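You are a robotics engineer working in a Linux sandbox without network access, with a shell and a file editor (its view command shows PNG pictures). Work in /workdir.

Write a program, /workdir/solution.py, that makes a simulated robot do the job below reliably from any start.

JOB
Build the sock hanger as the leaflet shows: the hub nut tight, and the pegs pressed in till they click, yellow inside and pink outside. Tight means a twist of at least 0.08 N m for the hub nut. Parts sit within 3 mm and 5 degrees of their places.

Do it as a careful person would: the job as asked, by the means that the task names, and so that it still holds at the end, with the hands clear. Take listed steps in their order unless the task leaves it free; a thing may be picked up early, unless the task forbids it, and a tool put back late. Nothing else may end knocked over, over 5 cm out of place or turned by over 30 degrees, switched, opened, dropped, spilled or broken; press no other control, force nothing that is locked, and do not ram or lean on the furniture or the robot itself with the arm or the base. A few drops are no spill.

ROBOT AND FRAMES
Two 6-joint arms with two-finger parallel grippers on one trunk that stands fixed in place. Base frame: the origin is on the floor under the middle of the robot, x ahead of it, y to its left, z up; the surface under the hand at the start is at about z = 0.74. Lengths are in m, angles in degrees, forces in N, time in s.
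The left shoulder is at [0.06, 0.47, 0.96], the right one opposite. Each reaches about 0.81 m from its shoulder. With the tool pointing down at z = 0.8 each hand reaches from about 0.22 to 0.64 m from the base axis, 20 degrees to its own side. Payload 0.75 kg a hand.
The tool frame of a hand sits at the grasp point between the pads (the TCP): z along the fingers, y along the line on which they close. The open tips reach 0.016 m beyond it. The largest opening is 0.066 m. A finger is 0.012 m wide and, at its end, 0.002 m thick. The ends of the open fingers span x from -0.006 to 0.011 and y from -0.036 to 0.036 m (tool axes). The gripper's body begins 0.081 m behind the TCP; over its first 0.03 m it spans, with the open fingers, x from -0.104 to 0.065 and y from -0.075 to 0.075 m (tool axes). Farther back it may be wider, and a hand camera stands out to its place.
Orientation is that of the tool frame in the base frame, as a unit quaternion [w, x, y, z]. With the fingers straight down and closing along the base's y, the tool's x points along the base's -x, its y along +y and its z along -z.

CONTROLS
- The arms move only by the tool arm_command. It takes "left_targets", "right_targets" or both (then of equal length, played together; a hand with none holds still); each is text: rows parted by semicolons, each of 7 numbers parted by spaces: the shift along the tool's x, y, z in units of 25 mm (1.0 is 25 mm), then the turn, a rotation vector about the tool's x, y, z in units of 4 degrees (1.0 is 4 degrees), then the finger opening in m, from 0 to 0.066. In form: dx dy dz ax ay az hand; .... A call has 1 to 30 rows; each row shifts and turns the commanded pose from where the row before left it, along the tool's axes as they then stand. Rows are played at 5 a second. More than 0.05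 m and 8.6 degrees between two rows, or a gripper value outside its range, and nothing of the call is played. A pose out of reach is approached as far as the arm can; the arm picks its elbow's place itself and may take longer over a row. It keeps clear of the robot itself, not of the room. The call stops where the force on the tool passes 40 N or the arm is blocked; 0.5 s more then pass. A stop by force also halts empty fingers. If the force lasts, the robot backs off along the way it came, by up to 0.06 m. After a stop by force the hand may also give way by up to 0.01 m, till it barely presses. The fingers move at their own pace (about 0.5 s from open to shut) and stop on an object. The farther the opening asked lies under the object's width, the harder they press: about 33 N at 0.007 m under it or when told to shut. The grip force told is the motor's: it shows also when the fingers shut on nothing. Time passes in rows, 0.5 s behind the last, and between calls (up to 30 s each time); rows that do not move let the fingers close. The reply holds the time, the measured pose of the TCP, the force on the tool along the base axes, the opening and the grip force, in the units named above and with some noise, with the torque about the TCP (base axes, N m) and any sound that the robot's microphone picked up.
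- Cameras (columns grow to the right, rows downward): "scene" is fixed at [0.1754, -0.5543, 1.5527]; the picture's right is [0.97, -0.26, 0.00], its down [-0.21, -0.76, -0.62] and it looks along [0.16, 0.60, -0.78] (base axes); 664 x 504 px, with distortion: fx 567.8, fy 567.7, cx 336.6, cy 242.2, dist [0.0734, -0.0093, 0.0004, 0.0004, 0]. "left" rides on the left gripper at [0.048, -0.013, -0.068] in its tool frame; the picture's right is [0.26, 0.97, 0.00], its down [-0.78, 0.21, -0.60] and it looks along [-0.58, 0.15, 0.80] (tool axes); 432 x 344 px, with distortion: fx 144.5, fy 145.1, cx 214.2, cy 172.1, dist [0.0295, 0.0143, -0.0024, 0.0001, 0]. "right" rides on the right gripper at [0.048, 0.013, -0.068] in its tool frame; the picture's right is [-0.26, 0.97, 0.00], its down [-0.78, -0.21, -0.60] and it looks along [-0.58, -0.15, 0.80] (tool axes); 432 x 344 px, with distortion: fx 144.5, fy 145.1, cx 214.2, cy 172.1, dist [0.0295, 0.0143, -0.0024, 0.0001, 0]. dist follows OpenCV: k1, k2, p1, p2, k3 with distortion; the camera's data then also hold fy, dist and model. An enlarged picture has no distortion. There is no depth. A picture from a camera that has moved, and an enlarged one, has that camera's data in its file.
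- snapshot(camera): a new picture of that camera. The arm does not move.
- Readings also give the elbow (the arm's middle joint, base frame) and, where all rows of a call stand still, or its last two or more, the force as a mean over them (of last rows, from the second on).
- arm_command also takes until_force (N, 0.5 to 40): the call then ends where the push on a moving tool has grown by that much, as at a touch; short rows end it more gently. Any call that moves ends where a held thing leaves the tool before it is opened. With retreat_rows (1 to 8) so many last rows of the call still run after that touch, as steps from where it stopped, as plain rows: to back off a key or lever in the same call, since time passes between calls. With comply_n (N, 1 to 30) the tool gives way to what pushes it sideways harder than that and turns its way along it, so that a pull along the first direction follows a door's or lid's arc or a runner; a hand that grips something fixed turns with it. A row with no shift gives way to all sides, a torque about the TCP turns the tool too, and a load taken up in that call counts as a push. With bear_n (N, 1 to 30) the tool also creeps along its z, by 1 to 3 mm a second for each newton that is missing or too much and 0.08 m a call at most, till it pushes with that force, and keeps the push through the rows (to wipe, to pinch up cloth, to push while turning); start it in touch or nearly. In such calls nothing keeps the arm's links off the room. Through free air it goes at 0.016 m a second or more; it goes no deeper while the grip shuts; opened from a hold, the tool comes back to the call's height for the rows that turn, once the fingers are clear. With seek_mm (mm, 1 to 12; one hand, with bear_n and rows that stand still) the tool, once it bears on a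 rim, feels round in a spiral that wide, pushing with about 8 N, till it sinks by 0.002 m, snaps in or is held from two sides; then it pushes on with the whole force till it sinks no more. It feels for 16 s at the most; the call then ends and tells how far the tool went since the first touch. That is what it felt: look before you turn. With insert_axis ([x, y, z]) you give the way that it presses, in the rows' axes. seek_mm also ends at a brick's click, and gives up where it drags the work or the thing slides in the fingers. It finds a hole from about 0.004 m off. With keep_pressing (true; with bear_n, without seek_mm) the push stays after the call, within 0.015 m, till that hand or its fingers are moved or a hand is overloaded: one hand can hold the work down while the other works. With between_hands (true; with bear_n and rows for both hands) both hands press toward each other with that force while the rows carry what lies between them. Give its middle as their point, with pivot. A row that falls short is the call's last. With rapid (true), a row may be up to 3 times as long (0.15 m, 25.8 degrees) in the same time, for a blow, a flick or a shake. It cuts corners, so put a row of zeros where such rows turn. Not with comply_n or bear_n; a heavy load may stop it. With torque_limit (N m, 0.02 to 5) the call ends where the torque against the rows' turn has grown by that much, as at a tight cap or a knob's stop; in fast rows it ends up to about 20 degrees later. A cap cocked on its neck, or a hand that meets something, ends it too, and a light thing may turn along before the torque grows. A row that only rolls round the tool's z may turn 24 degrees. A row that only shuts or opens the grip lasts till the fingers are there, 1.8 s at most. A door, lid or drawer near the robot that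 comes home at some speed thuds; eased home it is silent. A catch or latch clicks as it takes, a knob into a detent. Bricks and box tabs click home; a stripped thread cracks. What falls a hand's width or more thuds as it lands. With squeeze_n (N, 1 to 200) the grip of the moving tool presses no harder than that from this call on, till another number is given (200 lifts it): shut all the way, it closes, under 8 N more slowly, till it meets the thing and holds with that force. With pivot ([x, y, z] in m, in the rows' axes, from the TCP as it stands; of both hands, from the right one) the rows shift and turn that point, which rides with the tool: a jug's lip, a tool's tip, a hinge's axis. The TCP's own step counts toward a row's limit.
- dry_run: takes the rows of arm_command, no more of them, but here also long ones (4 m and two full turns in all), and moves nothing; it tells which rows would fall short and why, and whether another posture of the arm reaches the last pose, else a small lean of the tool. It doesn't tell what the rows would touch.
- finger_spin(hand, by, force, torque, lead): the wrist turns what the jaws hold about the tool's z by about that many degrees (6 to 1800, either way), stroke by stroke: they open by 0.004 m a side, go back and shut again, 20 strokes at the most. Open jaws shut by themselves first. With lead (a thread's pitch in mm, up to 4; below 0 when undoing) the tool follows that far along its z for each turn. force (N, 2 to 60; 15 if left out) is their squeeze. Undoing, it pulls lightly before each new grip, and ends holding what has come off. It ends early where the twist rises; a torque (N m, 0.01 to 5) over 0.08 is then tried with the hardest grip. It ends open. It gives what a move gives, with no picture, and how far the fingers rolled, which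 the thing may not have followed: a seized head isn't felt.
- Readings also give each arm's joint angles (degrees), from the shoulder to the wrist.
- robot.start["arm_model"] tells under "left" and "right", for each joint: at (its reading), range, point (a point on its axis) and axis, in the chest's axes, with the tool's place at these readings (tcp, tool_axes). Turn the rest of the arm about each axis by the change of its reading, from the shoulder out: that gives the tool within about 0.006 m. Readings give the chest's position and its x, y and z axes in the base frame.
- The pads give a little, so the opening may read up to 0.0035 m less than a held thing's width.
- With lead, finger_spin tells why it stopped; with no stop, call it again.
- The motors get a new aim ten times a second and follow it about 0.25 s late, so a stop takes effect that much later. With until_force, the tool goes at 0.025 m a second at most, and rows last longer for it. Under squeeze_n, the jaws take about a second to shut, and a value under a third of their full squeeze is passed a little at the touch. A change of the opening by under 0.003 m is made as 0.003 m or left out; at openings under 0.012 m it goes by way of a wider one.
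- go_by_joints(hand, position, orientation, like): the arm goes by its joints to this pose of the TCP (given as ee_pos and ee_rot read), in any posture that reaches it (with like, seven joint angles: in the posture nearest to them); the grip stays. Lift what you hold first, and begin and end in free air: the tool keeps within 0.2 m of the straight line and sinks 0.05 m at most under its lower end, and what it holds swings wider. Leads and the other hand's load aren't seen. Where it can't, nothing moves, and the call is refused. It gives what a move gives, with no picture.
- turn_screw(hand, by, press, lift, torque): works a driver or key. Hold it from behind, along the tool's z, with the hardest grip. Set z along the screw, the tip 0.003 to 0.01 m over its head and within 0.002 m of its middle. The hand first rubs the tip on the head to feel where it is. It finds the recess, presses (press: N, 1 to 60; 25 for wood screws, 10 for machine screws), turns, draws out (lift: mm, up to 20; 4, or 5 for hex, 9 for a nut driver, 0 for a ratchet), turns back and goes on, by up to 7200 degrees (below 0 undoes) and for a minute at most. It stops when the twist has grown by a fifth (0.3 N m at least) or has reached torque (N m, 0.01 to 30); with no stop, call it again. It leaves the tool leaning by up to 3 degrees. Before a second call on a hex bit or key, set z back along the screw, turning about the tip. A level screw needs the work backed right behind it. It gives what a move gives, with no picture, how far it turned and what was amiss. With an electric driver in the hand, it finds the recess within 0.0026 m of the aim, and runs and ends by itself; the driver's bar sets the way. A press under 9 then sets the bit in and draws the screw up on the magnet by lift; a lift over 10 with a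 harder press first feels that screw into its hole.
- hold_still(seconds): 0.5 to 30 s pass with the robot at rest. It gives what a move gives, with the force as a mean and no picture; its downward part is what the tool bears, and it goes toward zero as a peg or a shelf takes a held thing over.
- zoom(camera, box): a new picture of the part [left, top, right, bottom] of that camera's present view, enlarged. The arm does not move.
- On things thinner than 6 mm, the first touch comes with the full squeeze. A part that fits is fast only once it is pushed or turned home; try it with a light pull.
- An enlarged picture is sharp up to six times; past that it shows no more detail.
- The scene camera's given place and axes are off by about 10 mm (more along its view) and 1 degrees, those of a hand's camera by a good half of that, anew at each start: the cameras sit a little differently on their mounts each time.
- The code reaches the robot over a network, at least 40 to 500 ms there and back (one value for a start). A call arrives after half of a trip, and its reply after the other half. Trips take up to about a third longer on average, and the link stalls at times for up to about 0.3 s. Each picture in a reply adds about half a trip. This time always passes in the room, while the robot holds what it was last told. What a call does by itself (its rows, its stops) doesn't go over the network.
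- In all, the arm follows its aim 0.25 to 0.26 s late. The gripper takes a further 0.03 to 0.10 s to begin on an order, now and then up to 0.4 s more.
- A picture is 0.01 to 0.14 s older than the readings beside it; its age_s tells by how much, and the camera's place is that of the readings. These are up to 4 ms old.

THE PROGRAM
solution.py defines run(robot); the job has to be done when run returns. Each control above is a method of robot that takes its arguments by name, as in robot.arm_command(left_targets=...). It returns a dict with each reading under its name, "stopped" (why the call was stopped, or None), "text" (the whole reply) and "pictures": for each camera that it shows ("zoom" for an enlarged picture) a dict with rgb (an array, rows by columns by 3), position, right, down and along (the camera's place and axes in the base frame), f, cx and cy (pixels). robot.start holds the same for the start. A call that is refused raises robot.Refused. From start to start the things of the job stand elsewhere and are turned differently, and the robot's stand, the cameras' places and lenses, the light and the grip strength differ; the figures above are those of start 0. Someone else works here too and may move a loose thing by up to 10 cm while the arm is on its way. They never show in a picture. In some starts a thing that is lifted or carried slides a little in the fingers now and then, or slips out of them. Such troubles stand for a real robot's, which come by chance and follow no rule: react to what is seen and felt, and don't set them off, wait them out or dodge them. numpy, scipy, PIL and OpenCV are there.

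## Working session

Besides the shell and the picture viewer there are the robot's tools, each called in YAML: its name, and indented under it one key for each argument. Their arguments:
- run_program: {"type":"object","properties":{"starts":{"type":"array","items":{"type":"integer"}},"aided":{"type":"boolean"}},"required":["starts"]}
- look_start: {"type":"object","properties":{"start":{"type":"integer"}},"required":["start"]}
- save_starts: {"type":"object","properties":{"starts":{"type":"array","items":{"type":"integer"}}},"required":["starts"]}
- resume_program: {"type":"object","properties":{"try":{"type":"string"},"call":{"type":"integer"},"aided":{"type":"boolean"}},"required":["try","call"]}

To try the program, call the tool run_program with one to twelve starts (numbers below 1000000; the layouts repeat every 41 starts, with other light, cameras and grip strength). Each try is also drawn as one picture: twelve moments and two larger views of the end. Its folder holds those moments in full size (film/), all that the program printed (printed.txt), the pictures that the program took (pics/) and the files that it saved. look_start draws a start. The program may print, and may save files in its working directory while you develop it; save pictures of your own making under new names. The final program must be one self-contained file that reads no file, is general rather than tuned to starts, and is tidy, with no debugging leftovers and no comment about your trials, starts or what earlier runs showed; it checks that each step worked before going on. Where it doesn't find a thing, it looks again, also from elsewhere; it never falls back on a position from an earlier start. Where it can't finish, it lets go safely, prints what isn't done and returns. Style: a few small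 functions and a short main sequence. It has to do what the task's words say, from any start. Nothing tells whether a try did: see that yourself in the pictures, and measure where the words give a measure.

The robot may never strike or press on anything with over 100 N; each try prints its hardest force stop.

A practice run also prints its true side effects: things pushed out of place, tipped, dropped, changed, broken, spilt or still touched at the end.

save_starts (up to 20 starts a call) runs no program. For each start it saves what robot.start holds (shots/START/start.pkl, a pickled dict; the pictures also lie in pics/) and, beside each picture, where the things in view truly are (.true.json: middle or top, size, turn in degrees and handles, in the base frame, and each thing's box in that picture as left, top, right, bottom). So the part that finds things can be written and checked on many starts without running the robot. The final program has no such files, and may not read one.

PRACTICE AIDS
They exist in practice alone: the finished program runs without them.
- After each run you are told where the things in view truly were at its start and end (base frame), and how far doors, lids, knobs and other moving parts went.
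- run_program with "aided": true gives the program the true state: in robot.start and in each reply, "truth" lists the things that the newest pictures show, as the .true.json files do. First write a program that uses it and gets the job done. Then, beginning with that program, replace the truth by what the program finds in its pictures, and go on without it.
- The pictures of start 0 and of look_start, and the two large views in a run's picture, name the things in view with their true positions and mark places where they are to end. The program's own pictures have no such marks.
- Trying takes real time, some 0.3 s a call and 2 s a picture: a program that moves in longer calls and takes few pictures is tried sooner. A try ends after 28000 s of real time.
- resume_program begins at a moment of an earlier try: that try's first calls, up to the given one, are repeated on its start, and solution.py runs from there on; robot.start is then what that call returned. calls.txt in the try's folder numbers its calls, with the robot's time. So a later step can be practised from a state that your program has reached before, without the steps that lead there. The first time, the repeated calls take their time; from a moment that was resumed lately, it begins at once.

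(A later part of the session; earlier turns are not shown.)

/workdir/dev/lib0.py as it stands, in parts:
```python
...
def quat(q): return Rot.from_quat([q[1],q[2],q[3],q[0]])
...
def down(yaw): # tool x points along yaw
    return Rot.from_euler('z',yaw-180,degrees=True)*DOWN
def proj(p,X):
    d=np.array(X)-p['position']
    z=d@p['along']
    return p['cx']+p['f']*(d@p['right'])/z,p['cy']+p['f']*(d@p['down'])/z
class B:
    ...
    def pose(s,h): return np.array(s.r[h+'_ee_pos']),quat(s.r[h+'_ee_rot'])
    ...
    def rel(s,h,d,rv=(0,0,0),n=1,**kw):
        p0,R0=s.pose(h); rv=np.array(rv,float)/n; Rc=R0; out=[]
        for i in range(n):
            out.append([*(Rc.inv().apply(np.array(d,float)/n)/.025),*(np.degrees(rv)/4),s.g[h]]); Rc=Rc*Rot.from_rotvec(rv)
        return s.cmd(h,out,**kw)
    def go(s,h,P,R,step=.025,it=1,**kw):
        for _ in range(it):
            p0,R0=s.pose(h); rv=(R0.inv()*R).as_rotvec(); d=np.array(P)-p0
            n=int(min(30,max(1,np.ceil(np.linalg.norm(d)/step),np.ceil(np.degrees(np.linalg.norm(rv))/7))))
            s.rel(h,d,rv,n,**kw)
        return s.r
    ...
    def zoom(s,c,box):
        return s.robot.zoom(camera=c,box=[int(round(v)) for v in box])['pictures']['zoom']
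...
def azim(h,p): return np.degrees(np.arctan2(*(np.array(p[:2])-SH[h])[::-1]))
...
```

View /workdir/dev/a.png

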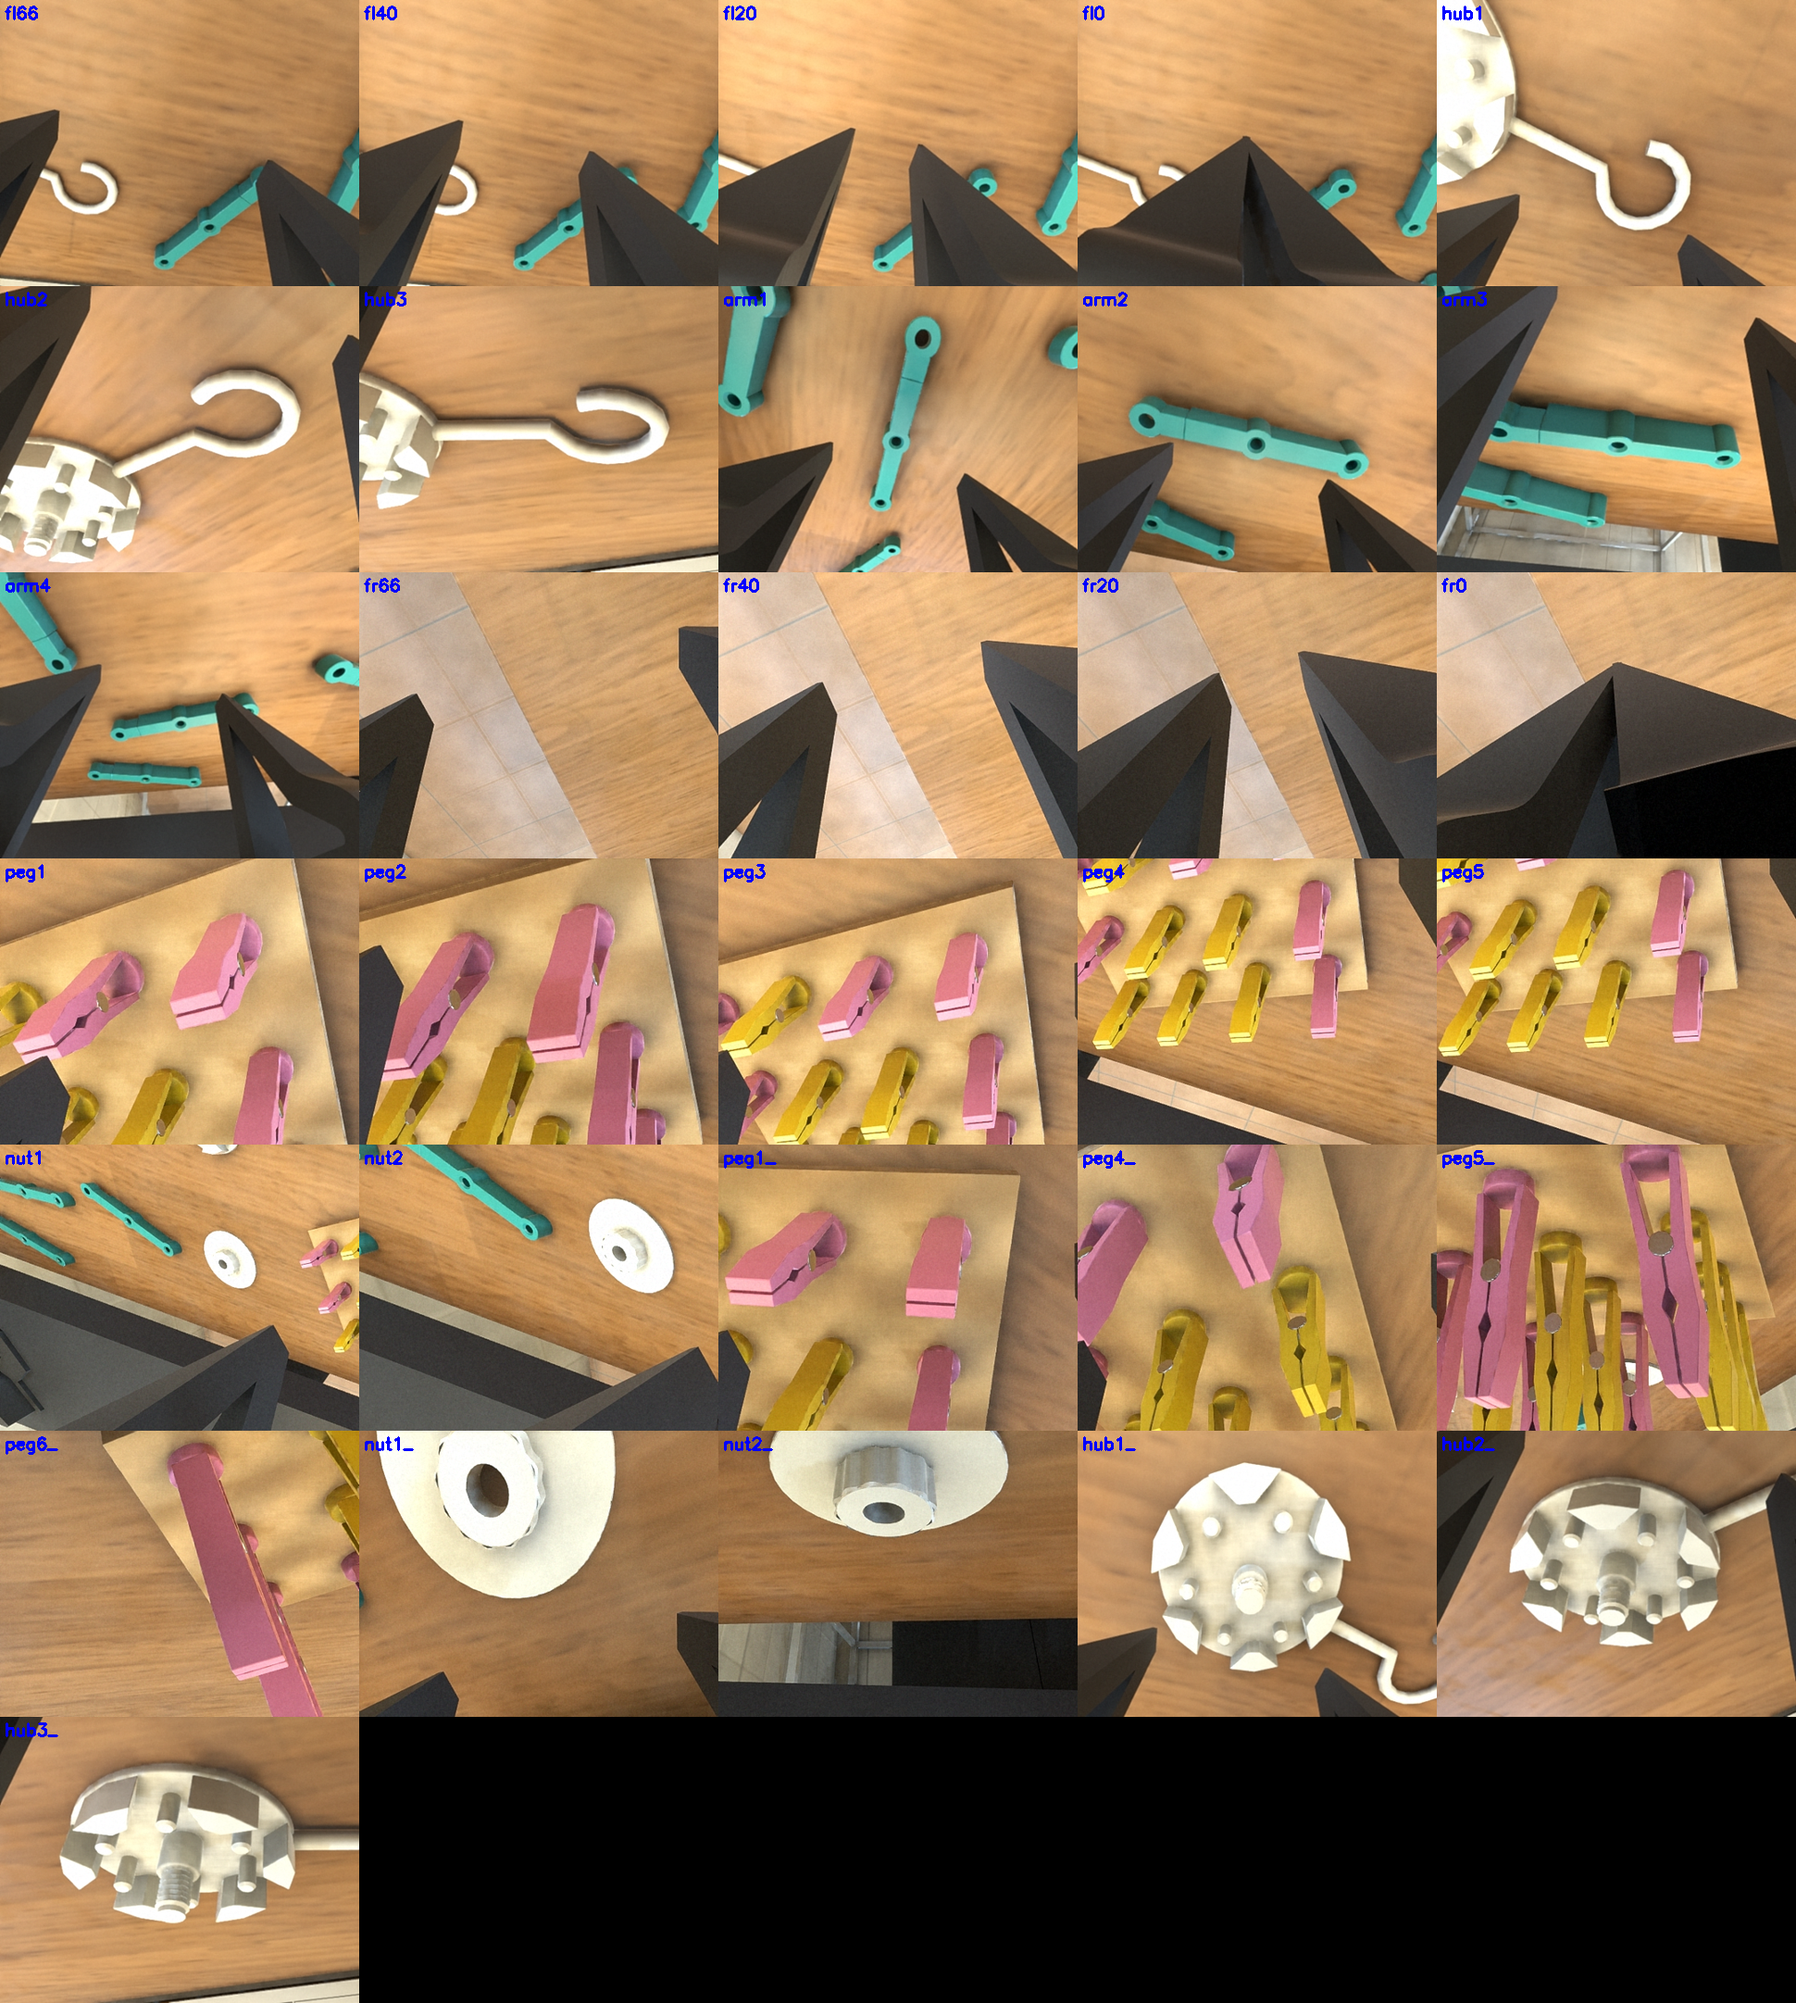

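```bash
cd /workdir; cat > dev/e4.py <<'E'
def hubpos(robot):
    for c in ('scene','left','right'):
        t=[t for t in robot.snapshot(camera=c)['truth'] if 'hub' in t['name']]
        if t:
            t=t[0];a=np.radians(t['yaw']+90); return np.array(t['centre'])-.0475*np.array([np.cos(a),np.sin(a),0]),t['yaw']+90
def run(robot):
    b=B(robot); S=[]
    b.go('left',[0.3,0.4,1.0],down(180)); b.go('right',[0.3,-0.4,1.0],down(180))
    for h in ('left','right'):
        hub,hy=hubpos(robot)
        b.g[h]=.04
        b.go(h,[hub[0],hub[1],.9],down(180),it=2)
        hub,hy=hubpos(robot)
        S.append((h,'f',b.zoom(h,[135,95,300,222]),dict(b.r),None))
        b.g[h]=.066
        az=azim(h,hub)
        def look(yaw,dx=0,dy=0,z=.81,tx=0,ty=0):
            R=down(yaw)*Rot.from_euler('xy',[tx,ty],degrees=True)
            P=np.r_[hub[:2],z]+down(yaw).apply([dx-.025,dy,0])
            b.go(h,P,R,it=2)
            p,Rr=b.pose(h); sg=-1 if h=='left' else 1
            c=robot.start['pictures'][h]; p0,R0=np.array(robot.start[h+'_ee_pos']),quat(robot.start[h+'_ee_rot']); D=Rr*R0.inv()
            c=dict(c,position=p+D.apply(c['position']-p0),right=D.apply(c['right']),down=D.apply(c['down']),along=D.apply(c['along']))
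            u,v=proj(c,hub);hx=95;hy_=hx*344/432;u=np.clip(u,hx,432-hx);v=np.clip(v,hy_,344-hy_)
            r=robot.zoom(camera=h,box=[int(u-hx),int(v-hy_),int(u+hx),int(v+hy_)])
            S.append((h,(yaw,dx,dy,z,tx,ty),r['pictures']['zoom'],dict(b.r),[t for t in r['truth'] if 'hub' in t['name']]))
        for k in (0,50,100,150,50,-50,-100,-150,-50): look(az+180+k)
        for d in [dict(),dict(dx=.03),dict(dx=-.03),dict(dy=.04),dict(dy=-.04),dict(z=.86),dict(z=.79),dict(tx=15),dict(tx=-15),dict(ty=15),dict(ty=-15),dict()]: look(az+180,**d)
        b.rel(h,[0,0,.1],n=4)
        b.go(h,[0.3,0.4*(1 if h=='left' else -1),1.0],down(180))
    st={k:v for k,v in robot.start.items() if k!='pictures'}
    pickle.dump((S,st),open('S.pkl','wb'))
E
cat dev/lib0.py dev/e4.py > solution.py
```

```text
(no output)
```

run_program:
  starts: [20,21,4]
  aided: true

```text
start 20: the program ran to its end; ended at 133 s after 142 calls; force stops 0; side effects: none; picture: runs/008_start20/film.png
truly, at the start (base frame, m): hanger hub middle [0.323, 0.008, 0.755], turned -82.0 degrees; hanger arm middle [0.234, 0.406, 0.748], turned -120.0 degrees; hanger arm middle [0.573, 0.177, 0.748], turned -94.0 degrees; hanger arm middle [0.337, 0.46, 0.748], turned -107.0 degrees; hanger arm middle [0.505, 0.29, 0.748], turned -96.0 degrees; hanger arm middle [0.308, 0.141, 0.748], turned -159.0 degrees; hanger arm middle [0.5, 0.473, 0.748], turned 142.0 degrees; yellow hanger peg middle [0.402, -0.176, 0.783], turned 11.0 degrees; pink hanger peg middle [0.419, -0.267, 0.783], turned 11.0 degrees; yellow hanger peg middle [0.304, -0.195, 0.783], turned 11.0 degrees; pink hanger peg middle [0.321, -0.285, 0.783], turned 11.0 degrees; yellow hanger peg middle [0.313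, -0.24, 0.783], turned 11.0 degrees; pink hanger peg middle [0.345, -0.14, 0.783], turned 11.0 degrees; yellow hanger peg middle [0.362, -0.231, 0.783], turned 11.0 degrees; pink hanger peg middle [0.37, -0.276, 0.783], turned 11.0 degrees; yellow hanger peg middle [0.296, -0.15, 0.783], turned 11.0 degrees
truly, at the end (base frame, m): hanger hub middle [0.323, 0.008, 0.755], turned -82.0 degrees; hanger arm middle [0.234, 0.406, 0.748], turned -120.0 degrees; hanger arm middle [0.573, 0.177, 0.748], turned -94.0 degrees; hanger arm middle [0.337, 0.46, 0.748], turned -107.0 degrees; hanger arm middle [0.505, 0.29, 0.748], turned -96.0 degrees; hanger arm middle [0.308, 0.141, 0.748], turned -159.0 degrees; hanger arm middle [0.5, 0.473, 0.748], turned 142.0 degrees; yellow hanger peg middle [0.402, -0.176, 0.783], turned 11.0 degrees; pink hanger peg middle [0.419, -0.267, 0.783], turned 11.0 degrees; yellow hanger peg middle [0.304, -0.195, 0.783], turned 11.0 degrees; pink hanger peg middle [0.321, -0.285, 0.783], turned 11.0 degrees; yellow hanger peg middle [0.313, -0.24, 0.783], turned 11.0 degrees; pink hanger peg middle [0.345, -0.14, 0.783], turned 11.0 degrees; yellow hanger peg middle [0.362, -0.231, 0.783], turned 11.0 degrees; pink hanger peg middle [0.37, -0.276, 0.783], turned 11.0 degrees; yellow hanger peg middle [0.296, -0.15, 0.783], turned 11.0 degrees

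start 21: the program ran to its end; ended at 126 s after 142 calls; force stops 0; side effects: none; picture: runs/008_start21/film.png
truly, at the start (base frame, m): hanger hub middle [0.354, -0.039, 0.755], turned 82.0 degrees; hanger arm middle [0.292, 0.163, 0.748], turned -80.0 degrees; hanger arm middle [0.364, 0.31, 0.748], turned -95.0 degrees; hanger arm middle [0.517, 0.243, 0.748], turned 46.0 degrees; hanger arm middle [0.423, 0.145, 0.748], turned -172.0 degrees; hanger arm middle [0.646, 0.262, 0.748], turned -120.0 degrees; hanger arm middle [0.456, 0.086, 0.748], turned -13.0 degrees; yellow hanger peg middle [0.436, -0.256, 0.783], turned -1.0 degrees; pink hanger peg middle [0.435, -0.348, 0.783], turned -1.0 degrees; yellow hanger peg middle [0.336, -0.254, 0.783], turned -1.0 degrees; pink hanger peg middle [0.335, -0.346, 0.783], turned -1.0 degrees; yellow hanger peg middle [0.336, -0.3, 0.783], turned -1.0 degrees; pink hanger peg middle [0.387, -0.209, 0.783], turned -1.0 degrees; yellow hanger peg middle [0.386, -0.301, 0.783], turned -1.0 degrees; pink hanger peg middle [0.385, -0.347, 0.783], turned -1.0 degrees; yellow hanger peg middle [0.337, -0.208, 0.783], turned -1.0 degrees
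truly, at the end (base frame, m): hanger hub middle [0.349, -0.048, 0.755], turned 82.0 degrees; hanger arm middle [0.292, 0.163, 0.748], turned -80.0 degrees; hanger arm middle [0.364, 0.31, 0.748], turned -95.0 degrees; hanger arm middle [0.517, 0.243, 0.748], turned 46.0 degrees; hanger arm middle [0.423, 0.145, 0.748], turned -172.0 degrees; hanger arm middle [0.646, 0.262, 0.748], turned -120.0 degrees; hanger arm middle [0.456, 0.086, 0.748], turned -13.0 degrees; yellow hanger peg middle [0.436, -0.256, 0.783], turned -1.0 degrees; pink hanger peg middle [0.435, -0.348, 0.783], turned -1.0 degrees; yellow hanger peg middle [0.336, -0.254, 0.783], turned -1.0 degrees; pink hanger peg middle [0.335, -0.346, 0.783], turned -1.0 degrees; yellow hanger peg middle [0.336, -0.3, 0.783], turned -1.0 degrees; pink hanger peg middle [0.387, -0.209, 0.783], turned -1.0 degrees; yellow hanger peg middle [0.386, -0.301, 0.783], turned -1.0 degrees; pink hanger peg middle [0.385, -0.347, 0.783], turned -1.0 degrees; yellow hanger peg middle [0.337, -0.208, 0.783], turned -1.0 degrees

start 4: the program ran to its end; ended at 161 s after 142 calls; force stops 0; side effects: none; picture: runs/008_start4/film.png
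truly, at the start (base frame, m): hanger hub middle [0.341, -0.03, 0.755], turned -156.0 degrees; hanger arm middle [0.407, 0.246, 0.748], turned -26.0 degrees; hanger arm middle [0.31, 0.243, 0.748], turned -99.0 degrees; hanger arm middle [0.328, 0.15, 0.748], turned -3.0 degrees; hanger arm middle [0.5, 0.081, 0.748], turned 140.0 degrees; hanger arm middle [0.397, 0.405, 0.748], turned -61.0 degrees; hanger arm middle [0.612, 0.429, 0.748], turned 86.0 degrees; yellow hanger peg middle [0.415, -0.219, 0.783], turned 26.0 degrees; pink hanger peg middle [0.456, -0.301, 0.783], turned 26.0 degrees; yellow hanger peg middle [0.325, -0.263, 0.783], turned 26.0 degrees; pink hanger peg middle [0.366, -0.346, 0.783], turned 26.0 degrees; yellow hanger peg middle [0.346, -0.304, 0.783], turned 26.0 degrees; pink hanger peg middle [0.35, -0.2, 0.783], turned 26.0 degrees; yellow hanger peg middle [0.391, -0.282, 0.783], turned 26.0 degrees; pink hanger peg middle [0.411, -0.323, 0.783], turned 26.0 degrees; yellow hanger peg middle [0.305, -0.222, 0.783], turned 26.0 degrees
truly, at the end (base frame, m): hanger hub middle [0.341, -0.03, 0.755], turned -156.0 degrees; hanger arm middle [0.407, 0.246, 0.748], turned -26.0 degrees; hanger arm middle [0.31, 0.243, 0.748], turned -99.0 degrees; hanger arm middle [0.328, 0.15, 0.748], turned -3.0 degrees; hanger arm middle [0.5, 0.081, 0.748], turned 140.0 degrees; hanger arm middle [0.397, 0.405, 0.748], turned -61.0 degrees; hanger arm middle [0.612, 0.429, 0.748], turned 86.0 degrees; yellow hanger peg middle [0.415, -0.219, 0.783], turned 26.0 degrees; pink hanger peg middle [0.456, -0.301, 0.783], turned 26.0 degrees; yellow hanger peg middle [0.325, -0.263, 0.783], turned 26.0 degrees; pink hanger peg middle [0.366,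 -0.346, 0.783], turned 26.0 degrees; yellow hanger peg middle [0.346, -0.304, 0.783], turned 26.0 degrees; pink hanger peg middle [0.35, -0.2, 0.783], turned 26.0 degrees; yellow hanger peg middle [0.391, -0.282, 0.783], turned 26.0 degrees; pink hanger peg middle [0.411, -0.323, 0.783], turned 26.0 degrees; yellow hanger peg middle [0.305, -0.222, 0.783], turned 26.0 degrees
```

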